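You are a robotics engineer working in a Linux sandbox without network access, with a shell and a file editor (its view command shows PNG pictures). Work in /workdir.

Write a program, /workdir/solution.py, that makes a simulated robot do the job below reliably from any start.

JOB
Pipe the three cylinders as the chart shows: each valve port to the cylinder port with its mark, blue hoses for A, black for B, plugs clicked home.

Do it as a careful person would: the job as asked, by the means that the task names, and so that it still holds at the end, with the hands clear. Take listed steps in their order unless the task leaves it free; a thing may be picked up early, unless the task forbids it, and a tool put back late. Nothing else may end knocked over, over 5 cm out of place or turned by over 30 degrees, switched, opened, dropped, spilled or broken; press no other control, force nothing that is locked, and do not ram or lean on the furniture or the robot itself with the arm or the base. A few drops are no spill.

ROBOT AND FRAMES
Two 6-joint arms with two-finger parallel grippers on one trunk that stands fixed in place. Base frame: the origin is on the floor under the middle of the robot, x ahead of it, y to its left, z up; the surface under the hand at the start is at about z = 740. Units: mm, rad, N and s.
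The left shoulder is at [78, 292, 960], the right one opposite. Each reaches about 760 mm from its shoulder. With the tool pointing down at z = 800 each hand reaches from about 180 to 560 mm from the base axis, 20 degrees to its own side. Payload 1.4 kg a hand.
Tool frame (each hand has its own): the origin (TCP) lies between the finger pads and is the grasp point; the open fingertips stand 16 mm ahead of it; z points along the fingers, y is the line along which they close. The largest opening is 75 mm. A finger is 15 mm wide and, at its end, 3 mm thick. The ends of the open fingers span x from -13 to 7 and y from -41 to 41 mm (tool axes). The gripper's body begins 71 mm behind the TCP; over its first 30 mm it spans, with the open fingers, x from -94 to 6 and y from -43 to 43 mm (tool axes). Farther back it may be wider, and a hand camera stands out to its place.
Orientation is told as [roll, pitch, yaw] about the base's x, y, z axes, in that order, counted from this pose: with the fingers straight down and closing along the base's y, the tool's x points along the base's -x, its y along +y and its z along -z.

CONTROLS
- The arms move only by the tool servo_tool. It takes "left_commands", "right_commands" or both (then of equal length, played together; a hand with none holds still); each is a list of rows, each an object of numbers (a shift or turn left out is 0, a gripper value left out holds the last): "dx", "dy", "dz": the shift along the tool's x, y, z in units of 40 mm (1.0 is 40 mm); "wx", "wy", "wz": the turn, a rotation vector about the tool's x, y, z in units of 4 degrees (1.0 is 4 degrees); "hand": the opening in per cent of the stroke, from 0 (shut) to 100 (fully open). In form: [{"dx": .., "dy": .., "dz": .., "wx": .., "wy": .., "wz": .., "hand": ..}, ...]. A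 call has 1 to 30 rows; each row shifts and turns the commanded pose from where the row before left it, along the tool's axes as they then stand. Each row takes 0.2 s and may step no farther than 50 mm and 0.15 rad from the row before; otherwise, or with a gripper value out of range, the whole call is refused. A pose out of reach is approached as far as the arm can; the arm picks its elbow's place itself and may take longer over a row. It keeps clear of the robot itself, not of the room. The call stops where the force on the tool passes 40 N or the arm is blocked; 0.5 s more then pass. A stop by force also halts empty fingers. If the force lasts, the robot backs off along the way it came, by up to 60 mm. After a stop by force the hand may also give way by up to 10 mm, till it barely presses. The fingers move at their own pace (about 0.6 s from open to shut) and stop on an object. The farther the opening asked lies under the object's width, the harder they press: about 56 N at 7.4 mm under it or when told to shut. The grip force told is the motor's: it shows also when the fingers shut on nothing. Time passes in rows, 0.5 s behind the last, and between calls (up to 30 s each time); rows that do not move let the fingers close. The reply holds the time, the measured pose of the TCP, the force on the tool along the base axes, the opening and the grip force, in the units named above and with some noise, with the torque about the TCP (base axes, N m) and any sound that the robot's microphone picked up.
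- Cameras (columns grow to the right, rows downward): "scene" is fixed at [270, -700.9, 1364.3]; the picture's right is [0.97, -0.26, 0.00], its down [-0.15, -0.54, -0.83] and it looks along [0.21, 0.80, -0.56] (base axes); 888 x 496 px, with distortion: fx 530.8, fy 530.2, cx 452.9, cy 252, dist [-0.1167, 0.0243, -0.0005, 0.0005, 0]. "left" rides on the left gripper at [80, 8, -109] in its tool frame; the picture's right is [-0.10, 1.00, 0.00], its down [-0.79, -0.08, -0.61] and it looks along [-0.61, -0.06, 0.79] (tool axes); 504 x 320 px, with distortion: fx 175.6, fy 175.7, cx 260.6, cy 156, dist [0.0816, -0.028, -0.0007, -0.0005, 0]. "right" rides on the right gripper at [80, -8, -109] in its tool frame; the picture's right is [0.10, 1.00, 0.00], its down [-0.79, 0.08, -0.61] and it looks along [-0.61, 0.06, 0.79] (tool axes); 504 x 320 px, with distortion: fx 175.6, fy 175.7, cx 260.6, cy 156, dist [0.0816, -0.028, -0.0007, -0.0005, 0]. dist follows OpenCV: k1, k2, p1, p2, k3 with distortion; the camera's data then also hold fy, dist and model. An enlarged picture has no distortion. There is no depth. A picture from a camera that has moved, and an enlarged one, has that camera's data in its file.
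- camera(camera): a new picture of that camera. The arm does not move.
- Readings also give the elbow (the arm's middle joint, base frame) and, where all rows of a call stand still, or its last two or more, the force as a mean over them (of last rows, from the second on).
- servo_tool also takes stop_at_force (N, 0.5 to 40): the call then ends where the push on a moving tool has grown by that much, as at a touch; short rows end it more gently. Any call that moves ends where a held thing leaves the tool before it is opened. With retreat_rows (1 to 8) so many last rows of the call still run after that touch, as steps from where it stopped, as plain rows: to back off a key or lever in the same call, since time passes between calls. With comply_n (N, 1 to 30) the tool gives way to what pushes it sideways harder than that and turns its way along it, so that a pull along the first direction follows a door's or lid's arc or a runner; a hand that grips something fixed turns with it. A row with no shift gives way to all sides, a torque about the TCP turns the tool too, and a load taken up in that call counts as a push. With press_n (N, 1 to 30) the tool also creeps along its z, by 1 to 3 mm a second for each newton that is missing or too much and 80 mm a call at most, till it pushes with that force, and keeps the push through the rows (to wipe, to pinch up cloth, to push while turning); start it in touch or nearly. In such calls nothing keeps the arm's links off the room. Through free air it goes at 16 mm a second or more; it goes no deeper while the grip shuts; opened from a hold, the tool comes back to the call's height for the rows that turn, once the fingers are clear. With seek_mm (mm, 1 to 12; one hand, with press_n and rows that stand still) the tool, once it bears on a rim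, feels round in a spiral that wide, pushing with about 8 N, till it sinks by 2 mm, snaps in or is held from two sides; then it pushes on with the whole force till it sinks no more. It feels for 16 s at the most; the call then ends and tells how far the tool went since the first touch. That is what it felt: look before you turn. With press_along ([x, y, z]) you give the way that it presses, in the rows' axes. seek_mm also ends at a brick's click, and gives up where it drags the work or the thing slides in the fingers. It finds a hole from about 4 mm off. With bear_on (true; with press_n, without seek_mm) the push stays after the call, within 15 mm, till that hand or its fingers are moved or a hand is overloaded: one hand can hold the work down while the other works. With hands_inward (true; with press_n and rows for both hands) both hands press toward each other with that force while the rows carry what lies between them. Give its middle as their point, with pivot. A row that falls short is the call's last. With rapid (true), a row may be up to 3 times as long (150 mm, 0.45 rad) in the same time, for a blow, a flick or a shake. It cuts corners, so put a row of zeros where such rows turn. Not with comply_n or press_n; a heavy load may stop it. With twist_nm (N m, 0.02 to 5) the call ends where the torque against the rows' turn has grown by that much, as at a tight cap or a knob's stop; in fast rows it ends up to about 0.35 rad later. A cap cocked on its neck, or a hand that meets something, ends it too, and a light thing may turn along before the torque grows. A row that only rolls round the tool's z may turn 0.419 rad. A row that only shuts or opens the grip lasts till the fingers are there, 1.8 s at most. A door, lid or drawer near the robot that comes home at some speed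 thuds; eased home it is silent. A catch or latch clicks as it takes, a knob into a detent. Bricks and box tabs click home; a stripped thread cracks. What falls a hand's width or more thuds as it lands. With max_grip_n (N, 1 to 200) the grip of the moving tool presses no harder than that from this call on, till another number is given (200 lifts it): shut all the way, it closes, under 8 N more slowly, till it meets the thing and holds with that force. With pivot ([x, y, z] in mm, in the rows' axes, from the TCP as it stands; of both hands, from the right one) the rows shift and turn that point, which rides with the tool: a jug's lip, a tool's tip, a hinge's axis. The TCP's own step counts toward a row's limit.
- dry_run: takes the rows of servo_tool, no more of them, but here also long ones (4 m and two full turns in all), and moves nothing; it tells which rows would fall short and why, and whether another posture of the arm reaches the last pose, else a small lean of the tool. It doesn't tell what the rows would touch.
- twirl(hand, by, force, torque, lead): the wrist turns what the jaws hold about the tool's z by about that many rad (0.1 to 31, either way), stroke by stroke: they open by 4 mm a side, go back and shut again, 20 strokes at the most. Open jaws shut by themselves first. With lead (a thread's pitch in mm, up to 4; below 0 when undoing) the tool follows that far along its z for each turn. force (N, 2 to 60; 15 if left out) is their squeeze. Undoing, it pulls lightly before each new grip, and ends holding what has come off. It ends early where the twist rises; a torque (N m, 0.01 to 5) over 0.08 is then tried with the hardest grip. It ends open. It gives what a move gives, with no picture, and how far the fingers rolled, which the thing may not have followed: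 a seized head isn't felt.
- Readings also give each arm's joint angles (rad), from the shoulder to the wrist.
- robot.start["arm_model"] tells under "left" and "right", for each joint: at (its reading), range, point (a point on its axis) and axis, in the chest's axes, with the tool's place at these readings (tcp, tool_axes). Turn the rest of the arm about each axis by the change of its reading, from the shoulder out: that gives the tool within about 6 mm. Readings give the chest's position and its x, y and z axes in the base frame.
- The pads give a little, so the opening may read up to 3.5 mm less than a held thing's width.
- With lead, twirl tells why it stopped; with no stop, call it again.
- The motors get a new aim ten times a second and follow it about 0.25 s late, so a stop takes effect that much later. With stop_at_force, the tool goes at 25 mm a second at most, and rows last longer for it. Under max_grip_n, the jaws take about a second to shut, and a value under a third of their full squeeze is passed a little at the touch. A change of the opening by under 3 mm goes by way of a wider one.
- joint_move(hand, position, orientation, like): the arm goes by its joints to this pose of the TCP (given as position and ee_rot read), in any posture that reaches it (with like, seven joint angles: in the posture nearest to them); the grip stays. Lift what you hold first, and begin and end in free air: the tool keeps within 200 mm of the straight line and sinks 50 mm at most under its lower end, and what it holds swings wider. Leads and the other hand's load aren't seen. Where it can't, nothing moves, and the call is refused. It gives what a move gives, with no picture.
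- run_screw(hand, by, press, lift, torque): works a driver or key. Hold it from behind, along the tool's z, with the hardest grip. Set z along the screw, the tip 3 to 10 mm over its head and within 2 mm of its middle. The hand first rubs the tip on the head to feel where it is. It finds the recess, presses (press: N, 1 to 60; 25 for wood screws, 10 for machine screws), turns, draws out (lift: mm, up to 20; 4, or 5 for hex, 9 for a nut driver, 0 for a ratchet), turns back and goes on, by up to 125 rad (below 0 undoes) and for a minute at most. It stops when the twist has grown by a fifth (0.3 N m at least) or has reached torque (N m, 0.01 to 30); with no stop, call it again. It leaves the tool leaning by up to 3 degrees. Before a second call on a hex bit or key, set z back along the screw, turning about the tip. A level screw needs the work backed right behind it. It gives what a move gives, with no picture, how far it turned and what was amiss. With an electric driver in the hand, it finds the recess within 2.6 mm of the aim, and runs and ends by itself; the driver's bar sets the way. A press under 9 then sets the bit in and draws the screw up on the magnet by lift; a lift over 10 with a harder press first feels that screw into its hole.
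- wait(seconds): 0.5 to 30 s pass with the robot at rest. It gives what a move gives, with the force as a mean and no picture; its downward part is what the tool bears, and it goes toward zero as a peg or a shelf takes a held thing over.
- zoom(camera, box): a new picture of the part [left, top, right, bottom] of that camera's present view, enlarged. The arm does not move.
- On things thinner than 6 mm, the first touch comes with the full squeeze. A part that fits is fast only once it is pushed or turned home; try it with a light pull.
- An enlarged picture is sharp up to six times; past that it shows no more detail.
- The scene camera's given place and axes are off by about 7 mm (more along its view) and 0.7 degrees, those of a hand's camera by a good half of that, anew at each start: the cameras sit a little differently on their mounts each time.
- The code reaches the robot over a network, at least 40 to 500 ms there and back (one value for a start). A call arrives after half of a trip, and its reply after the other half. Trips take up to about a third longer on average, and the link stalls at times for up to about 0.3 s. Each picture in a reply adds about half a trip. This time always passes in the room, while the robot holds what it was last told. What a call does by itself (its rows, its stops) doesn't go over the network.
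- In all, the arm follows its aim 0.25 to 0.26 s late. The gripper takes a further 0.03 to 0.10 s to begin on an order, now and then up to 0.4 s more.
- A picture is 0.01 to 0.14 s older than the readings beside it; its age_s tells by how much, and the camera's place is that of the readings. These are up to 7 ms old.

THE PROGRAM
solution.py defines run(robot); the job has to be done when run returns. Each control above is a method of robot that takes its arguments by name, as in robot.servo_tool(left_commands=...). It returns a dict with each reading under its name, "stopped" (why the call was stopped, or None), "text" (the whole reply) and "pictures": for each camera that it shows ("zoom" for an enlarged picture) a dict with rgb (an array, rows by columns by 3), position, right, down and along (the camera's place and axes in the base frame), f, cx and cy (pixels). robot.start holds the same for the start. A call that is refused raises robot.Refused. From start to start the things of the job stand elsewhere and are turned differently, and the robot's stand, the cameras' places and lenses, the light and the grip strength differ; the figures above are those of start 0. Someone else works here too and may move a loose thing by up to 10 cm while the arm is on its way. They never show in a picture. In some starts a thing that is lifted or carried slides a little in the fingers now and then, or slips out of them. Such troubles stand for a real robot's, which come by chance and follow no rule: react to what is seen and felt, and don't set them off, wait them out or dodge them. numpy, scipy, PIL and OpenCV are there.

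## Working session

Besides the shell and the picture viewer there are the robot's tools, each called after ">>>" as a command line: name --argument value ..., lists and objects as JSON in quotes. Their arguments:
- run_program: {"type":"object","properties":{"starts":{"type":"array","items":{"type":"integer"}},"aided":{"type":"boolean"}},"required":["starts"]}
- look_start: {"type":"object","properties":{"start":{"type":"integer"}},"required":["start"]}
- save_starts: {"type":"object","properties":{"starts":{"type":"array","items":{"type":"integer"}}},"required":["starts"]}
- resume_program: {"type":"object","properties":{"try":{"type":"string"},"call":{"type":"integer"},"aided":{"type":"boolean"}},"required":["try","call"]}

Start 0 reads:
time: 0.0
left_position: [274.7, 191.7, 1027.8]
left_ee_rot: [-0.003, -0.007, -0.005]
left_force: [0.6, 0.0, -0.1]
left_moment: [0.02, 0.01, -0.02]
left_finger_gap: 75.0
left_finger_force: 0.1
left_joint angles: [0.398, 0.04, 0.0, 1.593, 1.501, 1.571, 0.391]
left_elbow: [90.7, 287.2, 1225.4]
right_position: [268.7, -42.5, 1002.0]
right_ee_rot: [0.005, -0.002, 0.016]
right_force: [0.0, -0.6, 0.4]
right_moment: [-0.02, -0.01, 0.01]
right_finger_gap: 74.9
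right_finger_force: 0.1
right_joint angles: [0.796, 0.349, 0.0, 1.326, 1.463, 1.569, 0.78]
right_elbow: [137.9, -219.5, 1209.4]
chest position: [-0.0, 0.0, 960.0]
chest axes: [[1.0, 0.0004, 0.0], [-0.0004, 1.0, 0.0], [0.0, 0.0, 1.0]]
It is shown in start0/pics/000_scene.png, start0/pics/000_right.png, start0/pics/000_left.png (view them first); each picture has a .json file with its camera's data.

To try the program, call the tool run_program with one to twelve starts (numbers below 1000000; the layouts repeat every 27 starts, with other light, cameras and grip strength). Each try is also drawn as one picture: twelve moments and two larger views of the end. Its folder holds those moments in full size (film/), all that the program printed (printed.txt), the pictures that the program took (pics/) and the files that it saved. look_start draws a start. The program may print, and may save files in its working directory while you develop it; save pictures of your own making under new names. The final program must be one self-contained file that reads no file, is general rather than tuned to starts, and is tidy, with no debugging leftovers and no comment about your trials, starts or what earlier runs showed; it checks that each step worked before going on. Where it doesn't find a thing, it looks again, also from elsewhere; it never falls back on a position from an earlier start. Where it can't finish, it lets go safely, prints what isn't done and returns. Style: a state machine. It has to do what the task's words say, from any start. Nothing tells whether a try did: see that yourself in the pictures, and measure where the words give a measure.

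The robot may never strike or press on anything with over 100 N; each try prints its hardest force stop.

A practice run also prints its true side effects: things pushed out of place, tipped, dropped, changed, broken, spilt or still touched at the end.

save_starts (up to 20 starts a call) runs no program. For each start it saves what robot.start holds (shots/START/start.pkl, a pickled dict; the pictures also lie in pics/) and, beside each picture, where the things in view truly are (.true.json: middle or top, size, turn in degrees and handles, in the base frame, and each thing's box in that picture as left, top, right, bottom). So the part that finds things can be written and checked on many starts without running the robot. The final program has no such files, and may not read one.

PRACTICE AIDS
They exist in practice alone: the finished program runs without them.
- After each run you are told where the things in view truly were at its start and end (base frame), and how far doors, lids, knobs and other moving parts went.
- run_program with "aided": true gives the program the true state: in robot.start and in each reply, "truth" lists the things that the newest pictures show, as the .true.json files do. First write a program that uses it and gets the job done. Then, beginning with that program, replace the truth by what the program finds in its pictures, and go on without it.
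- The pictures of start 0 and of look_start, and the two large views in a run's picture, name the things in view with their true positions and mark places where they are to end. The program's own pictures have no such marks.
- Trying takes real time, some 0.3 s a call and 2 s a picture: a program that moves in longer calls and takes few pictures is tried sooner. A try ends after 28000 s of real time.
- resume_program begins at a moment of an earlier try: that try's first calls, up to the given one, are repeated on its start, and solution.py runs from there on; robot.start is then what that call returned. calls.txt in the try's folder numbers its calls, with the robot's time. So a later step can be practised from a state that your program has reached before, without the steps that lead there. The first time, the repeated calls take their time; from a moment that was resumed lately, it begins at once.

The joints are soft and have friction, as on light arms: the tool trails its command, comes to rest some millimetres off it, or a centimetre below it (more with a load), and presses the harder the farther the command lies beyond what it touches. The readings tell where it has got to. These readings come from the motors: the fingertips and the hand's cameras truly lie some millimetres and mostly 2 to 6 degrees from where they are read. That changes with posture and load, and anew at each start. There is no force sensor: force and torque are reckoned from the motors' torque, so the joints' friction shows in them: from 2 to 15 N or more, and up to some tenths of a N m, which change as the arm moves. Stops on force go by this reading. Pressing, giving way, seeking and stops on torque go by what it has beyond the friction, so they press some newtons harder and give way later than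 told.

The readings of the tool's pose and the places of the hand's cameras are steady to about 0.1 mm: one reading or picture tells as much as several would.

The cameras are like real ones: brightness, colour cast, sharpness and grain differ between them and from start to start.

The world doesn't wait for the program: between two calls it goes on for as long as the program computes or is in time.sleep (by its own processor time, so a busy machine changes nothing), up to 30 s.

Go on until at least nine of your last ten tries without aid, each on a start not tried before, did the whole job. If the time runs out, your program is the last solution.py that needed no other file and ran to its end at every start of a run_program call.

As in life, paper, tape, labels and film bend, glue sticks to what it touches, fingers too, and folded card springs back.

```bash
cd /workdir; ls -laR . | head -50; cat start0/pics/*.json; nproc; free -g; python3 -V
```

```text
.:
total 16
drwxr-xr-x  4 agent agent 4096 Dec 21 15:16 .
drwxr-xr-x 22 root  root  4096 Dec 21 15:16 ..
drwxr-xr-x  2 agent agent 4096 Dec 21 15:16 pics
drwxr-xr-x  3 agent agent 4096 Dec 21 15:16 start0

./pics:
total 8
drwxr-xr-x 2 agent agent 4096 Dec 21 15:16 .
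drwxr-xr-x 4 agent agent 4096 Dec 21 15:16 ..

./start0:
total 12
drwxr-xr-x 3 agent agent 4096 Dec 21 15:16 .
drwxr-xr-x 4 agent agent 4096 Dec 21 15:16 ..
drwxr-xr-x 2 agent agent 4096 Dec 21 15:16 pics

./start0/pics:
total 1048
drwxr-xr-x 2 agent agent   4096 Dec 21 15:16 .
drwxr-xr-x 3 agent agent   4096 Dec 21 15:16 ..
-rw-r--r-- 1 agent agent    276 Jan  1  1970 000_left.json
-rw-r--r-- 1 agent agent 234884 Jan  1  1970 000_left.png
-rw-r--r-- 1 agent agent    274 Jan  1  1970 000_right.json
-rw-r--r-- 1 agent agent 234496 Jan  1  1970 000_right.png
-rw-r--r-- 1 agent agent    272 Jan  1  1970 000_scene.json
-rw-r--r-- 1 agent agent 574325 Jan  1  1970 000_scene.png
{"position": [193.9, 200.8, 1136.8], "right": [0.1017, 0.9948, -0.0026], "down": [0.783, -0.0784, 0.6171], "along": [0.6137, -0.0647, -0.7869], "f": 175.6, "cx": 260.6, "cy": 156.0, "fy": 175.7, "dist": [0.0816, -0.028, -0.0007, -0.0005, 0], "model": "radial", "age_s": 0.032}{"position": [187.9, -52.3, 1110.5], "right": [-0.1136, 0.9935, 0.0038], "down": [0.7845, 0.0873, 0.614], "along": [0.6097, 0.0727, -0.7893], "f": 175.6, "cx": 260.6, "cy": 156.0, "fy": 175.7, "dist": [0.0816, -0.028, -0.0007, -0.0005, 0], "model": "radial", "age_s": 0.048}{"position": [270.0, -700.9, 1364.3], "right": [0.9656, -0.2599, 0.0], "down": [-0.146, -0.5423, -0.8274], "along": [0.215, 0.799, -0.5616], "f": 530.8, "cx": 452.9, "cy": 252.0, "fy": 530.2, "dist": [-0.1167, 0.0243, -0.0005, 0.0005, 0], "model": "radial", "age_s": 0.02}2
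               total        used        free      shared  buff/cache   available
Mem:               3           0           3           0           0           3
Swap:              0           0           0
Python 3.13.15
```

View /workdir/start0/pics/000_scene.png

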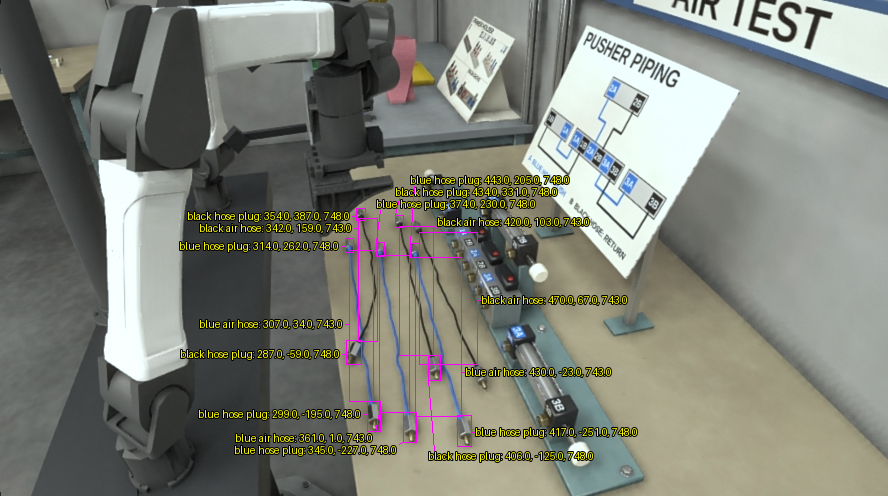

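View /workdir/start0/pics/000_right.png

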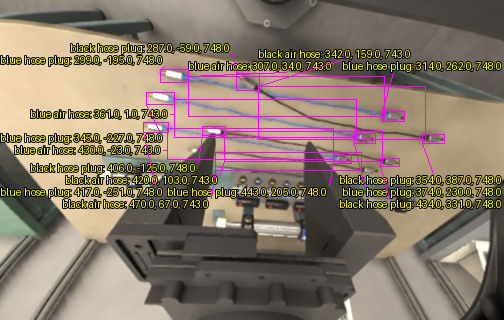

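View /workdir/start0/pics/000_left.png

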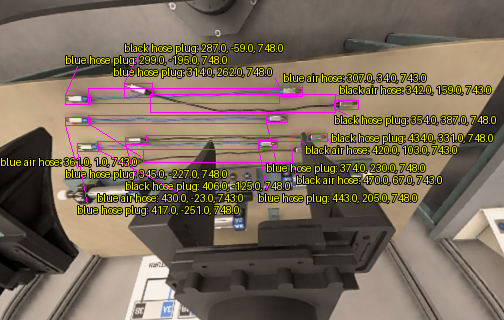

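>>> save_starts --starts '[0,1,2,3,4,5,6,7,8,9,10,11,12,13]'

```text
shots/0: start.pkl, pics/000_scene.true.json, pics/000_right.true.json, pics/000_left.true.json
shots/1: start.pkl, pics/000_scene.true.json, pics/000_right.true.json, pics/000_left.true.json
shots/2: start.pkl, pics/000_scene.true.json, pics/000_right.true.json, pics/000_left.true.json
shots/3: start.pkl, pics/000_scene.true.json, pics/000_right.true.json, pics/000_left.true.json
shots/4: start.pkl, pics/000_scene.true.json, pics/000_right.true.json, pics/000_left.true.json
shots/5: start.pkl, pics/000_scene.true.json, pics/000_right.true.json, pics/000_left.true.json
shots/6: start.pkl, pics/000_scene.true.json, pics/000_right.true.json, pics/000_left.true.json
shots/7: start.pkl, pics/000_scene.true.json, pics/000_right.true.json, pics/000_left.true.json
shots/8: start.pkl, pics/000_scene.true.json, pics/000_right.true.json, pics/000_left.true.json
shots/9: start.pkl, pics/000_scene.true.json, pics/000_right.true.json, pics/000_left.true.json
shots/10: start.pkl, pics/000_scene.true.json, pics/000_right.true.json, pics/000_left.true.json
shots/11: start.pkl, pics/000_scene.true.json, pics/000_right.true.json, pics/000_left.true.json
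shots/12: start.pkl, pics/000_scene.true.json, pics/000_right.true.json, pics/000_left.true.json
shots/13: start.pkl, pics/000_scene.true.json, pics/000_right.true.json, pics/000_left.true.json
```

>>> look_start --start 1

```text
time: 0.0
left_position: [271.1, 34.0, 1003.7]
left_ee_rot: [-0.002, -0.014, -0.011]
left_force: [-0.1, 0.2, 0.7]
left_moment: [-0.02, -0.03, -0.01]
left_finger_gap: 75.1
left_finger_force: 0.0
left_joint angles: [0.812, 0.377, 0.0, 1.278, 1.477, 1.58, 0.799]
left_elbow: [141.3, 211.9, 1204.9]
right_position: [329.7, -221.3, 1003.1]
right_ee_rot: [0.018, -0.024, 0.005]
right_force: [0.8, -0.8, 0.3]
right_moment: [0.04, 0.0, 0.0]
right_finger_gap: 74.8
right_finger_force: 0.0
right_joint angles: [0.241, 0.175, 0.0, 1.541, 1.398, 1.559, 0.236]
right_elbow: [122.8, -283.1, 1223.0]
chest position: [-0.0, -0.0, 960.1]
chest axes: [[1.0, 0.0, 0.0], [0.0, 1.0, 0.0], [0.0, 0.0, 1.0]]
pictures: runs/002_start1/pics/000_scene.png, runs/002_start1/pics/000_right.png, runs/002_start1/pics/000_left.png
```

```bash
cd /workdir; ls -R shots/0 runs; cat shots/0/pics/000_scene.true.json; echo; python3 -c "
import pickle
s=pickle.load(open('shots/0/start.pkl','rb'))
for k,v in s.items():
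    if k=='pictures':
        for c,p in v.items(): print(c,{a:(b if a!='rgb' else b.shape) for a,b in p.items()})
    else: print(k,':',v)
"; pip list 2>/dev/null
```

```text
runs:
002_start1

runs/002_start1:
pics

runs/002_start1/pics:
000_left.json
000_left.png
000_right.json
000_right.png
000_scene.json
000_scene.png

shots/0:
pics
start.pkl

shots/0/pics:
000_left.json
000_left.png
000_left.true.json
000_right.json
000_right.png
000_right.true.json
000_scene.json
000_scene.png
000_scene.true.json
{"time_s": 0.0, "things": [{"name": "blue air hose", "centre": [307.0, 34.0, 743.0], "corners": [[300.0, -171.0, 748.0], [300.0, -171.0, 748.0], [314.0, 239.0, 748.0], [314.0, 239.0, 748.0]], "top_z": 748.0, "box": [349, 250, 373, 401]}, {"name": "blue hose plug", "centre": [314.0, 262.0, 748.0], "size": [17.0, 15.0, 49.0], "yaw": -2.0, "tilt": 90, "foot_top_z": [740.0, 755.0], "box": [345, 238, 353, 252]}, {"name": "blue hose plug", "centre": [299.0, -195.0, 748.0], "size": [17.0, 15.0, 49.0], "yaw": 178.0, "tilt": 90, "foot_top_z": [740.0, 755.0], "box": [367, 401, 380, 431]}, {"name": "black air hose", "centre": [342.0, 159.0, 743.0], "corners": [[297.0, -38.0, 748.0], [297.0, -38.0, 748.0], [354.0, 363.0, 748.0], [354.0, 363.0, 748.0]], "top_z": 748.0, "box": [358, 218, 377, 341]}, {"name": "black hose plug", "centre": [354.0, 387.0, 748.0], "size": [17.0, 15.0, 49.0], "yaw": 0.0, "tilt": 90, "foot_top_z": [740.0, 755.0], "box": [356, 208, 365, 220]}, {"name": "black hose plug", "centre": [287.0, -59.0, 748.0], "size": [17.0, 15.0, 49.0], "yaw": 155.0, "tilt": 90, "foot_top_z": [740.0, 755.0], "box": [346, 340, 361, 364]}, {"name": "blue air hose", "centre": [361.0, 1.0, 743.0], "corners": [[347.0, -203.0, 748.0], [347.0, -203.0, 748.0], [373.0, 206.0, 748.0], [373.0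, 206.0, 748.0]], "top_z": 748.0, "box": [379, 255, 409, 412]}, {"name": "blue hose plug", "centre": [374.0, 230.0, 748.0], "size": [17.0, 15.0, 49.0], "yaw": -4.0, "tilt": 90, "foot_top_z": [740.0, 755.0], "box": [376, 242, 384, 256]}, {"name": "blue hose plug", "centre": [345.0, -227.0, 748.0], "size": [17.0, 15.0, 49.0], "yaw": 176.0, "tilt": 90, "foot_top_z": [740.0, 755.0], "box": [403, 412, 416, 442]}, {"name": "black air hose", "centre": [420.0, 103.0, 743.0], "corners": [[407.0, -101.0, 748.0], [407.0, -101.0, 748.0], [432.0, 308.0, 748.0], [432.0, 308.0, 748.0]], "top_z": 748.0, "box": [399, 226, 433, 355]}, {"name": "black hose plug", "centre": [434.0, 331.0, 748.0], "size": [17.0, 15.0, 49.0], "yaw": -4.0, "tilt": 90, "foot_top_z": [740.0, 755.0], "box": [395, 215, 403, 227]}, {"name": "black hose plug", "centre": [406.0, -125.0, 748.0], "size": [17.0, 15.0, 49.0], "yaw": 176.0, "tilt": 90, "foot_top_z": [740.0, 755.0], "box": [428, 355, 440, 380]}, {"name": "blue air hose", "centre": [430.0, -23.0, 743.0], "corners": [[418.0, -228.0, 748.0], [418.0, -228.0, 748.0], [442.0, 182.0, 748.0], [442.0, 182.0, 748.0]], "top_z": 748.0, "box": [415, 257, 461, 416]}, {"name": "blue hose plug", "centre": [443.0, 205.0, 748.0], "size": [17.0, 15.0, 49.0], "yaw": -3.0, "tilt": 90, "foot_top_z": [740.0, 755.0], "box": [410, 243, 419, 257]}, {"name": "blue hose plug", "centre": [417.0, -251.0, 748.0], "size": [17.0, 15.0, 49.0], "yaw": 177.0, "tilt": 90, "foot_top_z": [740.0, 755.0], "box": [457, 415, 471, 446]}, {"name": "black air hose", "centre": [470.0, 67.0, 743.0], "corners": [[469.0, 272.0, 748.0], [470.0, -138.0, 748.0], [470.0, -138.0, 748.0], [469.0, 272.0, 748.0]], "top_z": 748.0, "box": [419, 232, 477, 364]}]}
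stopped : None
text : time: 0.0
left_position: [274.7, 191.7, 1027.8]
left_ee_rot: [-0.003, -0.007, -0.005]
left_force: [0.6, 0.0, -0.1]
left_moment: [0.02, 0.01, -0.02]
left_finger_gap: 75.0
left_finger_force: 0.1
left_joint angles: [0.398, 0.04, 0.0, 1.593, 1.501, 1.571, 0.391]
left_elbow: [90.7, 287.2, 1225.4]
right_position: [268.7, -42.5, 1002.0]
right_ee_rot: [0.005, -0.002, 0.016]
right_force: [0.0, -0.6, 0.4]
right_moment: [-0.02, -0.01, 0.01]
right_finger_gap: 74.9
right_finger_force: 0.1
right_joint angles: [0.796, 0.349, 0.0, 1.326, 1.463, 1.569, 0.78]
right_elbow: [137.9, -219.5, 1209.4]
chest position: [-0.0, 0.0, 960.0]
chest axes: [[1.0, 0.0004, 0.0], [-0.0004, 1.0, 0.0], [0.0, 0.0, 1.0]]
time : 0.0
left_position : [274.7, 191.7, 1027.8]
left_ee_rot : [-0.003, -0.007, -0.005]
left_force : [0.6, 0.0, -0.1]
left_moment : [0.02, 0.01, -0.02]
left_finger_gap : 75.0
left_finger_force : 0.1
left_joint angles : [0.398, 0.04, 0.0, 1.593, 1.501, 1.571, 0.391]
left_elbow : [90.7, 287.2, 1225.4]
right_position : [268.7, -42.5, 1002.0]
right_ee_rot : [0.005, -0.002, 0.016]
right_force : [0.0, -0.6, 0.4]
right_moment : [-0.02, -0.01, 0.01]
right_finger_gap : 74.9
right_finger_force : 0.1
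right_joint angles : [0.796, 0.349, 0.0, 1.326, 1.463, 1.569, 0.78]
right_elbow : [137.9, -219.5, 1209.4]
chest position : [-0.0, 0.0, 960.0]
chest axes : [[1.0, 0.0004, 0.0], [-0.0004, 1.0, 0.0], [0.0, 0.0, 1.0]]
scene {'position': array([ 270. , -700.9, 1364.3]), 'right': array([ 0.9656, -0.2599,  0.    ]), 'down': array([-0.146 , -0.5423, -0.8274]), 'along': array([ 0.215 ,  0.799 , -0.5616]), 'f': 530.8, 'cx': 452.9, 'cy': 252.0, 'fy': 530.2, 'dist': array([-0.1167,  0.0243, -0.0005,  0.0005,  0.    ]), 'model': 'radial', 'age_s': 0.02, 'rgb': (496, 888, 3)}
right {'position': array([ 187.9,  -52.3, 1110.5]), 'right': array([-0.1136,  0.9935,  0.0038]), 'down': array([0.7845, 0.0873, 0.614 ]), 'along': array([ 0.6097,  0.0727, -0.7893]), 'f': 175.6, 'cx': 260.6, 'cy': 156.0, 'fy': 175.7, 'dist': array([ 0.0816, -0.028 , -0.0007, -0.0005,  0.    ]), 'model': 'radial', 'age_s': 0.048, 'rgb': (320, 504, 3)}
left {'position': array([ 193.9,  200.8, 1136.8]), 'right': array([ 0.1017,  0.9948, -0.0026]), 'down': array([ 0.783 , -0.0784,  0.6171]), 'along': array([ 0.6137, -0.0647, -0.7869]), 'f': 175.6, 'cx': 260.6, 'cy': 156.0, 'fy': 175.7, 'dist': array([ 0.0816, -0.028 , -0.0007, -0.0005,  0.    ]), 'model': 'radial', 'age_s': 0.032, 'rgb': (320, 504, 3)}
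arm_model : {'left': {'at': [0.39724, 0.04014, 0.0, 1.59331, 1.50133, 1.57045, 0.39165], 'range': [[-2.58309, 3.01942], [-1.53589, 2.05949], [0.0, 0.0], [0.03491, 3.05433], [-1.53589, 1.53589], [0.03491, 3.10669], [-2.05949, 2.05949]], 'point': [[60.0, 300.0, -40.9], [78.4, 292.2, 0.0], [78.4, 292.2, 0.0], [88.2, 288.1, 263.8], [317.2, 192.1, 308.3], [354.1, 176.7, 234.6], [317.9, 191.8, 199.0]], 'axis': [[0.0, 0.0, -1.0], [0.3868, 0.9222, 0.0], [0.0, 0.0, 0.0], [0.3868, 0.9222, 0.0], [0.3868, 0.9222, 0.0], [0.9221, -0.3868, 0.0068], [-0.0062, 0.0029, 1.0]], 'slides': [False, False, False, False, False, False, False], 'tcp': [274.7, 191.7, 67.8], 'tool_axes': [[-1.0, 0.0055, -0.0062], [0.0055, 1.0, -0.0029], [0.0062, -0.0029, -1.0]]}, 'right': {'at': [0.79535, 0.34872, 0.0, 1.32628, 1.46189, 1.56923, 0.78034], 'range': [[-2.58309, 3.01942], [-1.53589, 2.05949], [0.0, 0.0], [0.03491, 3.05433], [-1.53589, 1.53589], [0.03491, 3.10669], [-2.05949, 2.05949]], 'point': [[60.0, -300.0, -40.9], [74.0, -285.7, 0.0], [74.0, -285.7, 0.0], [137.1, -221.3, 248.1], [312.1, -42.8, 282.3], [340.0, -14.4, 208.5], [312.4, -42.4, 173.0]], 'axis': [[0.0, 0.0, 1.0], [-0.7141, 0.7, 0.0], [0.0, 0.0, 0.0], [-0.7141, 0.7, 0.0], [-0.7141, 0.7, 0.0], [-0.7, -0.7141, -0.0047], [0.0023, 0.0044, -1.0]], 'slides': [False, False, False, False, False, False, False], 'tcp': [268.7, -42.5, 41.9], 'tool_axes': [[-0.9999, -0.015, -0.0023], [-0.015, 0.9999, 0.0044], [0.0023, 0.0044, -1.0]]}}
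```

View /workdir/shots/0/pics/000_scene.png

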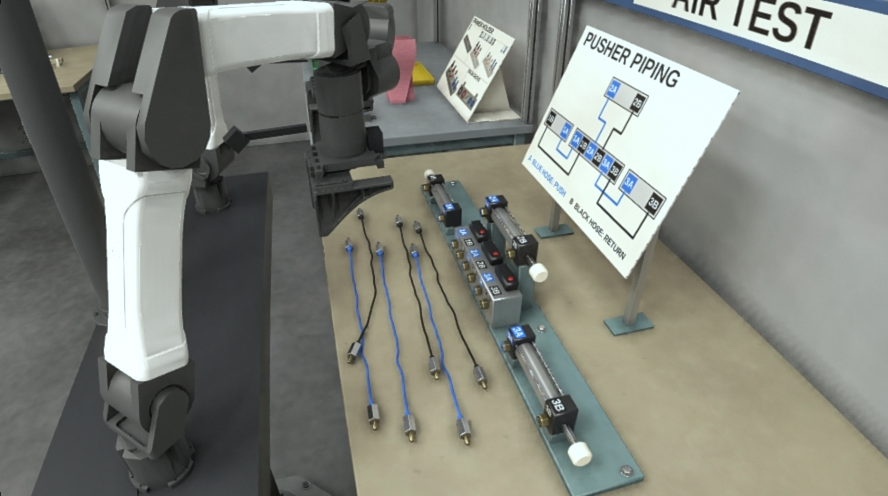

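View /workdir/runs/002_start1/pics/000_scene.png

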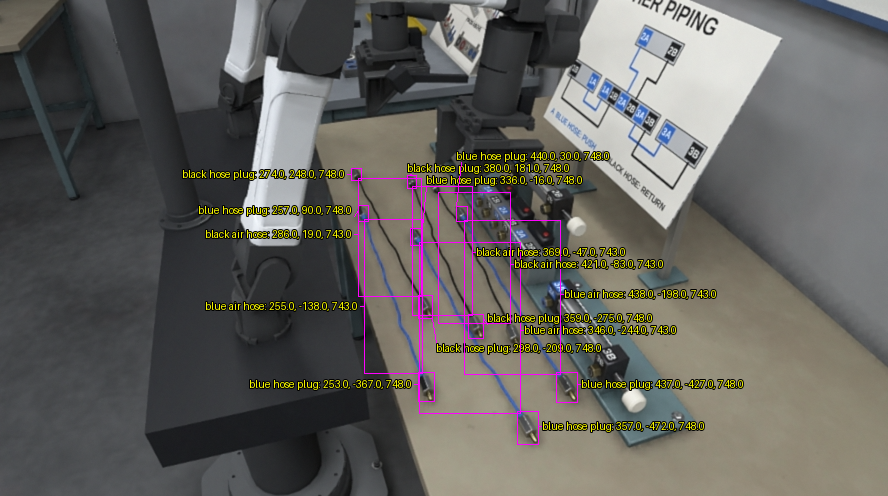

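```bash
cd /workdir; mkdir -p v; python3 -c "
from PIL import Image
for k in range(0,14,4):
    ims=[Image.open(f'shots/{i}/pics/000_scene.png') for i in range(k,min(k+4,14))]
    M=Image.new('RGB',(888*2,496*2))
    for j,im in enumerate(ims): M.paste(im,((j%2)*888,(j//2)*496))
    M.save(f'v/m{k}.png')
im=Image.open('shots/0/pics/000_scene.png').crop((320,150,680,496)).resize((1440,1384),Image.LANCZOS); im.save('v/c0.png')
"; python3 -m pip list 2>/dev/null; python3 -c "import cv2,scipy,numpy;print(cv2.__version__,scipy.__version__,numpy.__version__)"
```

```text
4.12.0 1.16.1 2.3.5
```

View /workdir/v/m0.png

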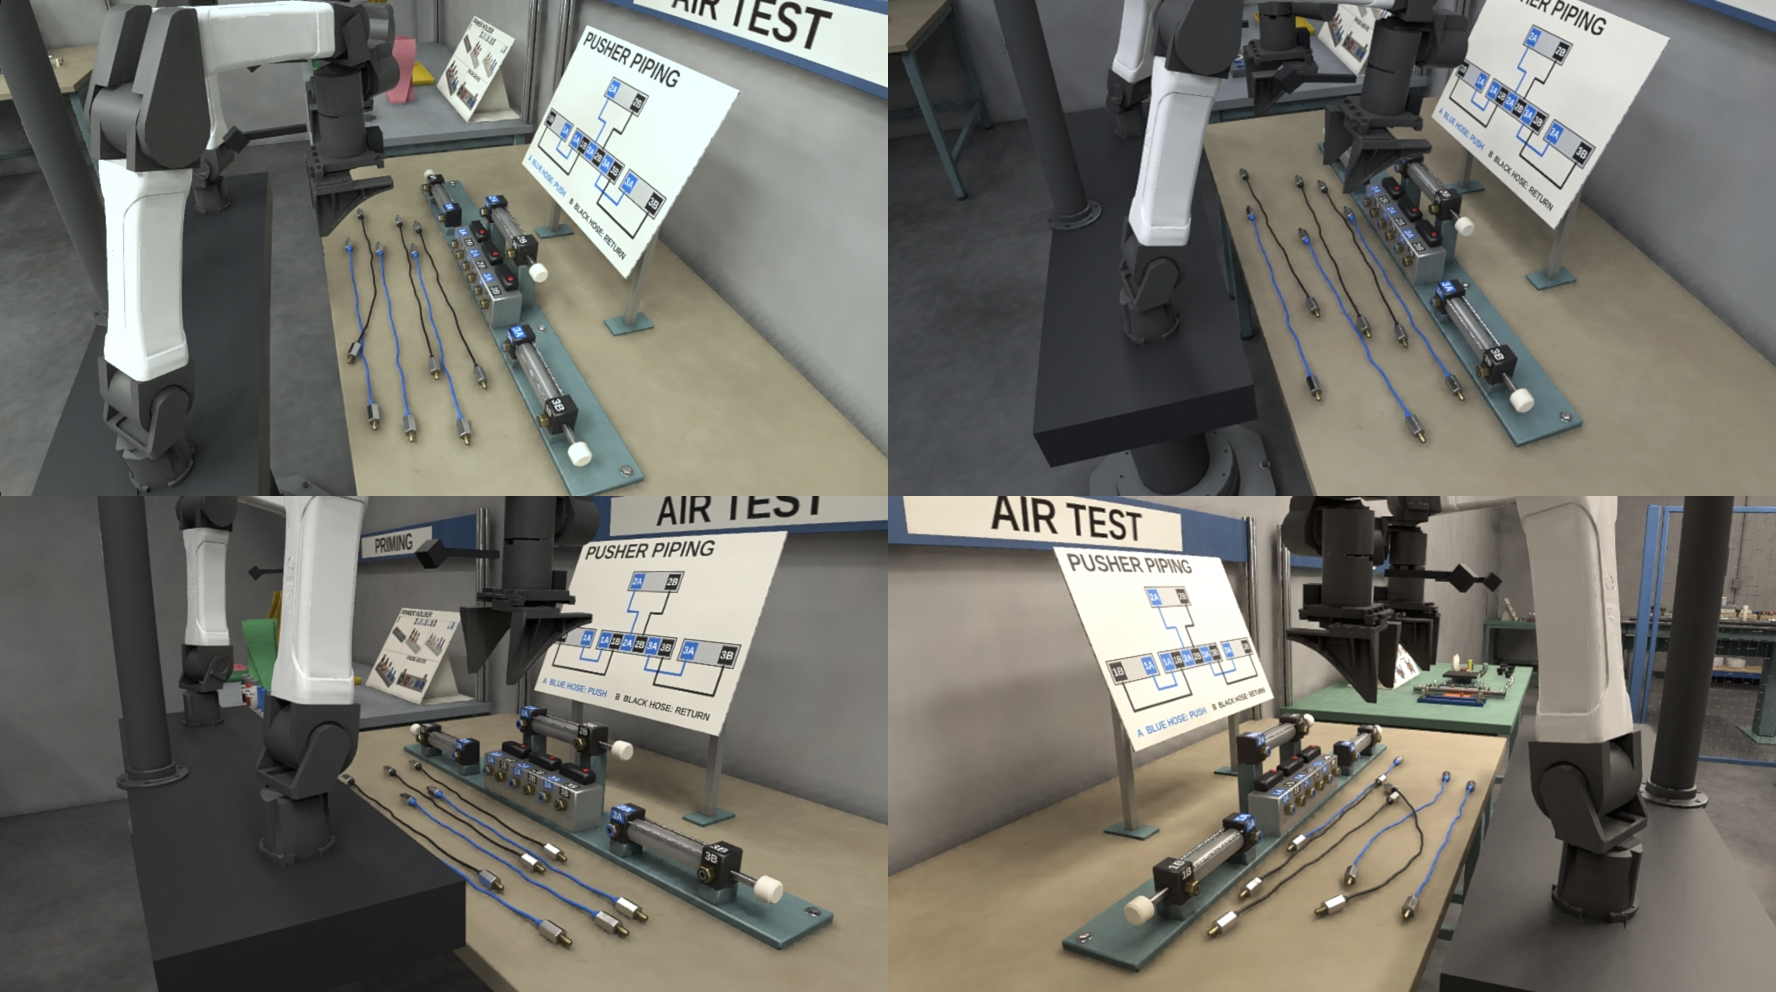

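View /workdir/v/m4.png

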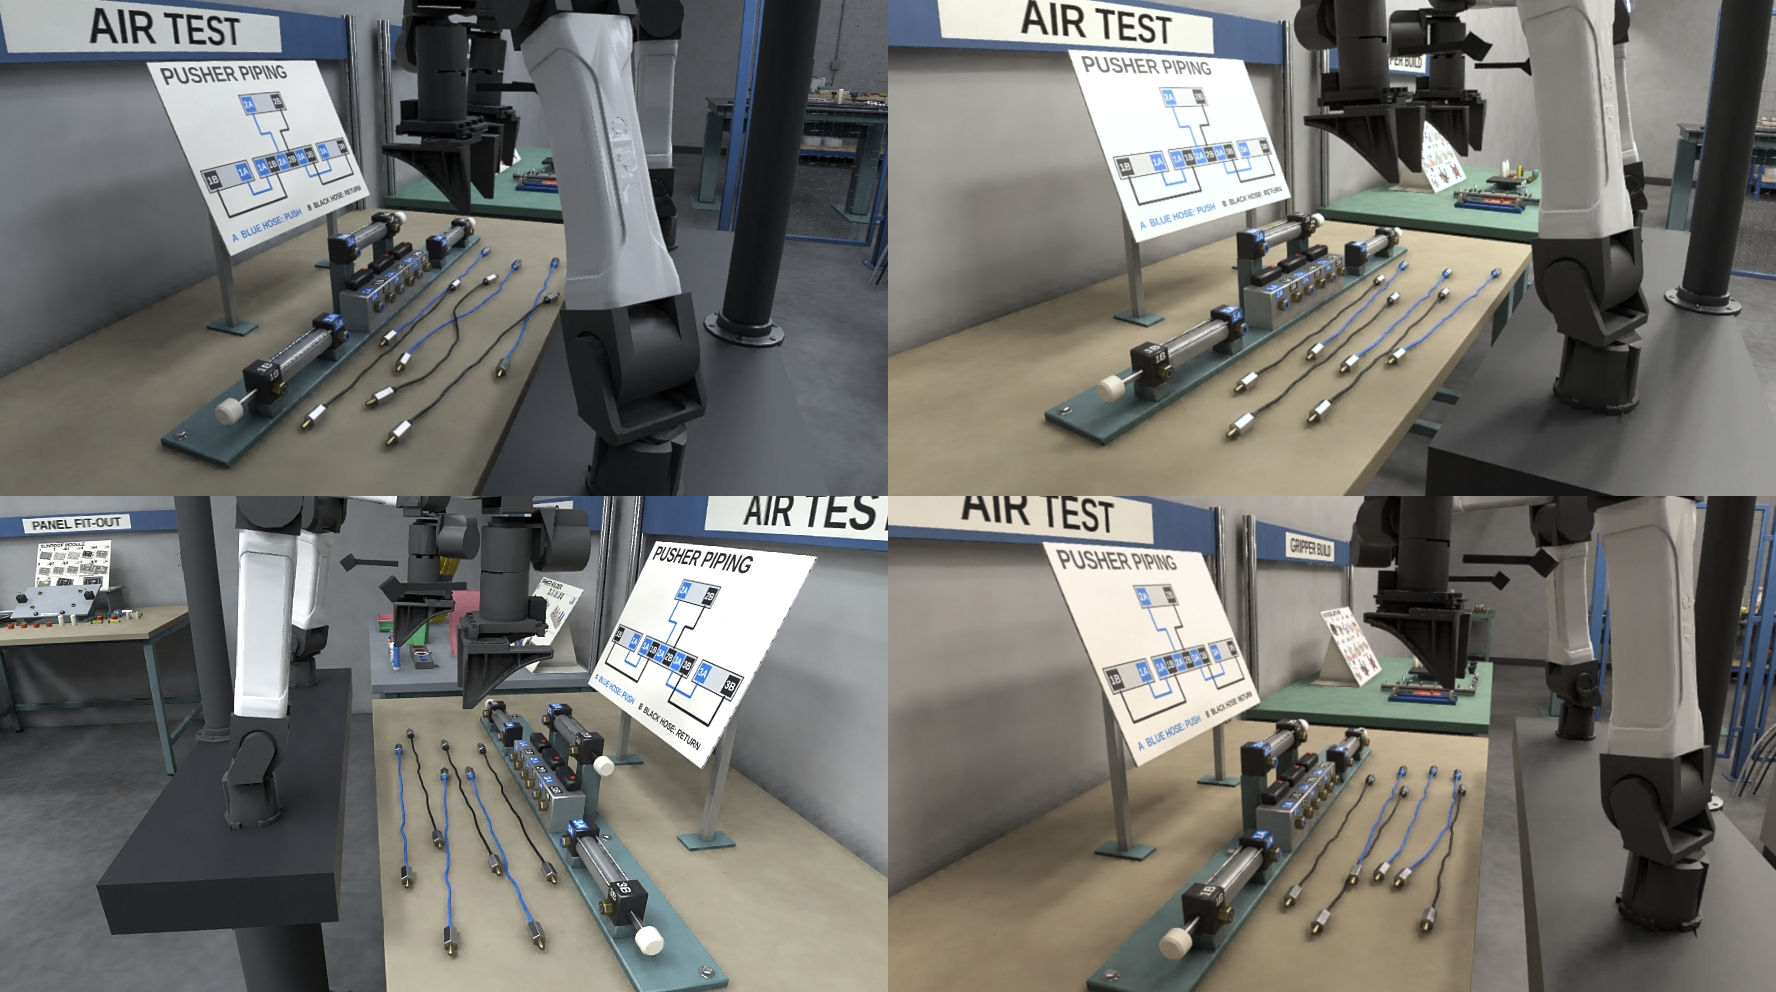

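View /workdir/v/c0.png

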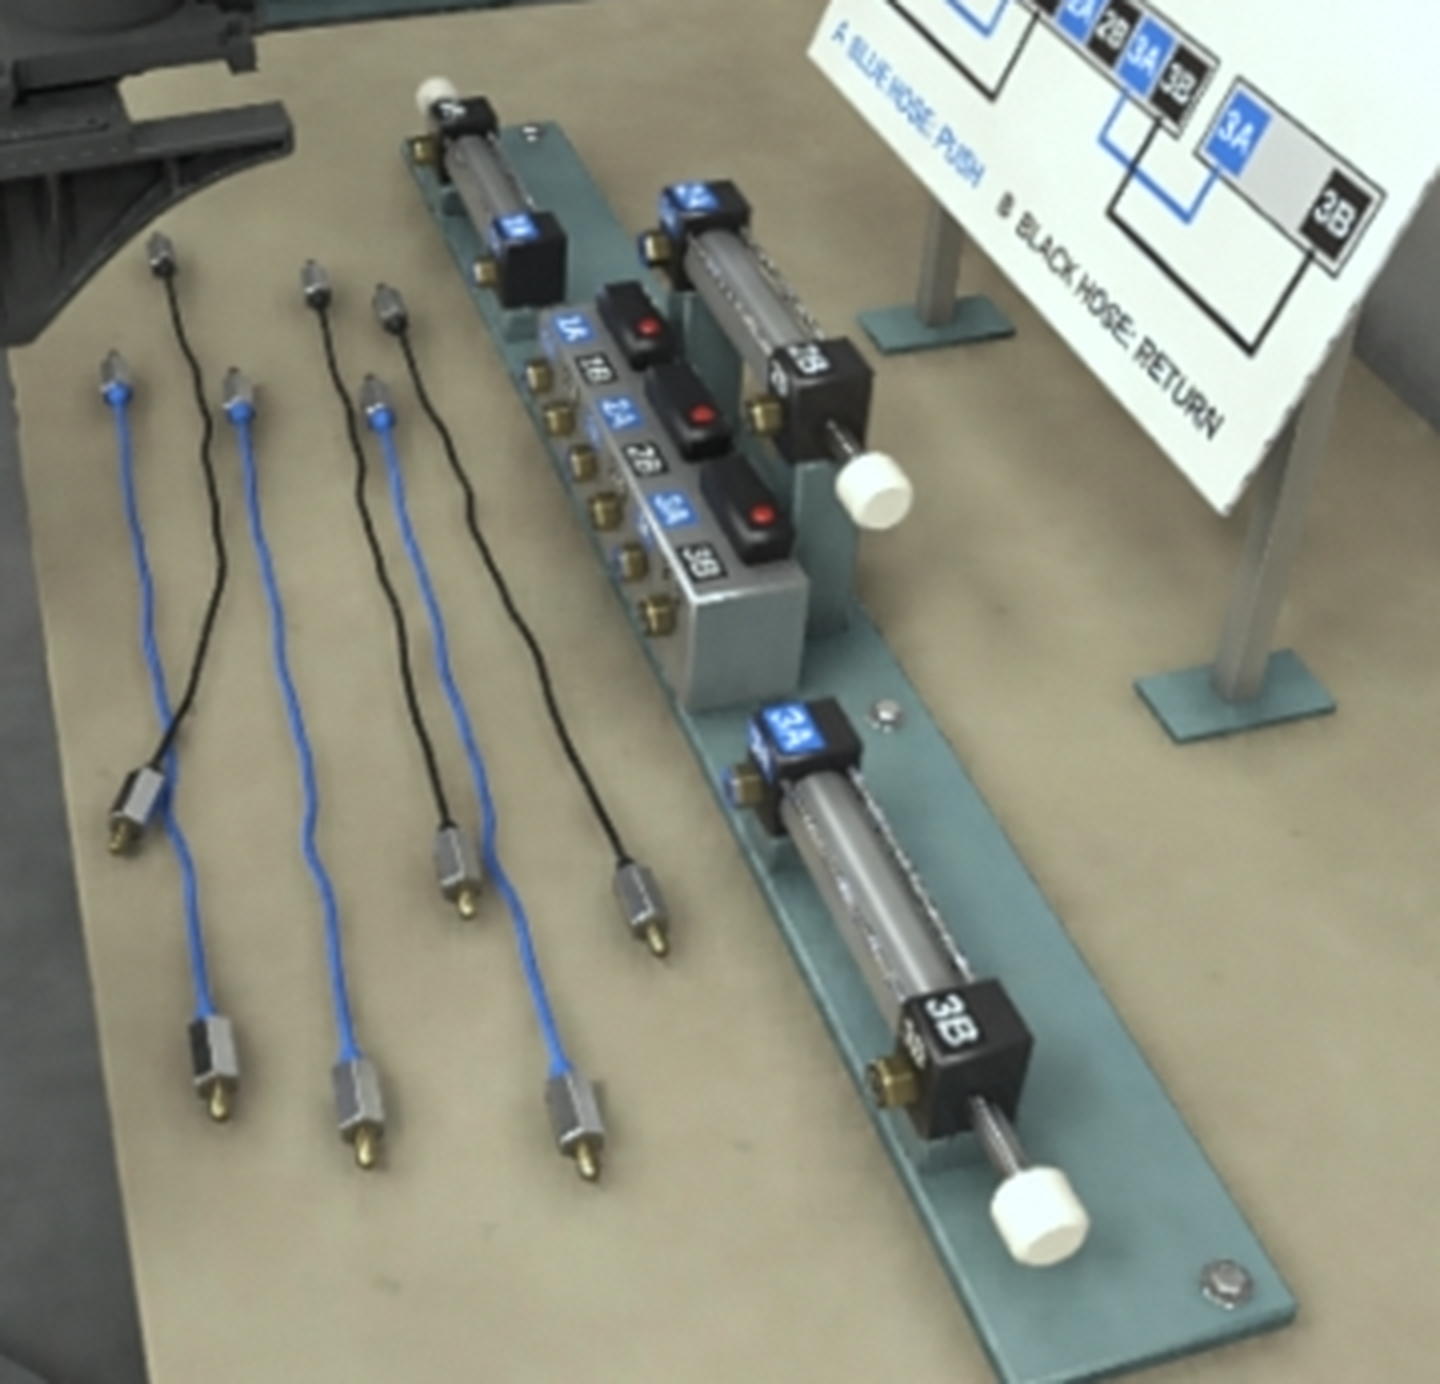

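>>> save_starts --starts '[14,15,16,17,18,19,20,21,22,23,24,25,26]'

```text
shots/14: start.pkl, pics/000_scene.true.json, pics/000_right.true.json, pics/000_left.true.json
shots/15: start.pkl, pics/000_scene.true.json, pics/000_right.true.json, pics/000_left.true.json
shots/16: start.pkl, pics/000_scene.true.json, pics/000_right.true.json, pics/000_left.true.json
shots/17: start.pkl, pics/000_scene.true.json, pics/000_right.true.json, pics/000_left.true.json
shots/18: start.pkl, pics/000_scene.true.json, pics/000_right.true.json, pics/000_left.true.json
shots/19: start.pkl, pics/000_scene.true.json, pics/000_right.true.json, pics/000_left.true.json
shots/20: start.pkl, pics/000_scene.true.json, pics/000_right.true.json, pics/000_left.true.json
shots/21: start.pkl, pics/000_scene.true.json, pics/000_right.true.json, pics/000_left.true.json
shots/22: start.pkl, pics/000_scene.true.json, pics/000_right.true.json, pics/000_left.true.json
shots/23: start.pkl, pics/000_scene.true.json, pics/000_right.true.json, pics/000_left.true.json
shots/24: start.pkl, pics/000_scene.true.json, pics/000_right.true.json, pics/000_left.true.json
shots/25: start.pkl, pics/000_scene.true.json, pics/000_right.true.json, pics/000_left.true.json
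shots/26: start.pkl, pics/000_scene.true.json, pics/000_right.true.json, pics/000_left.true.json
```

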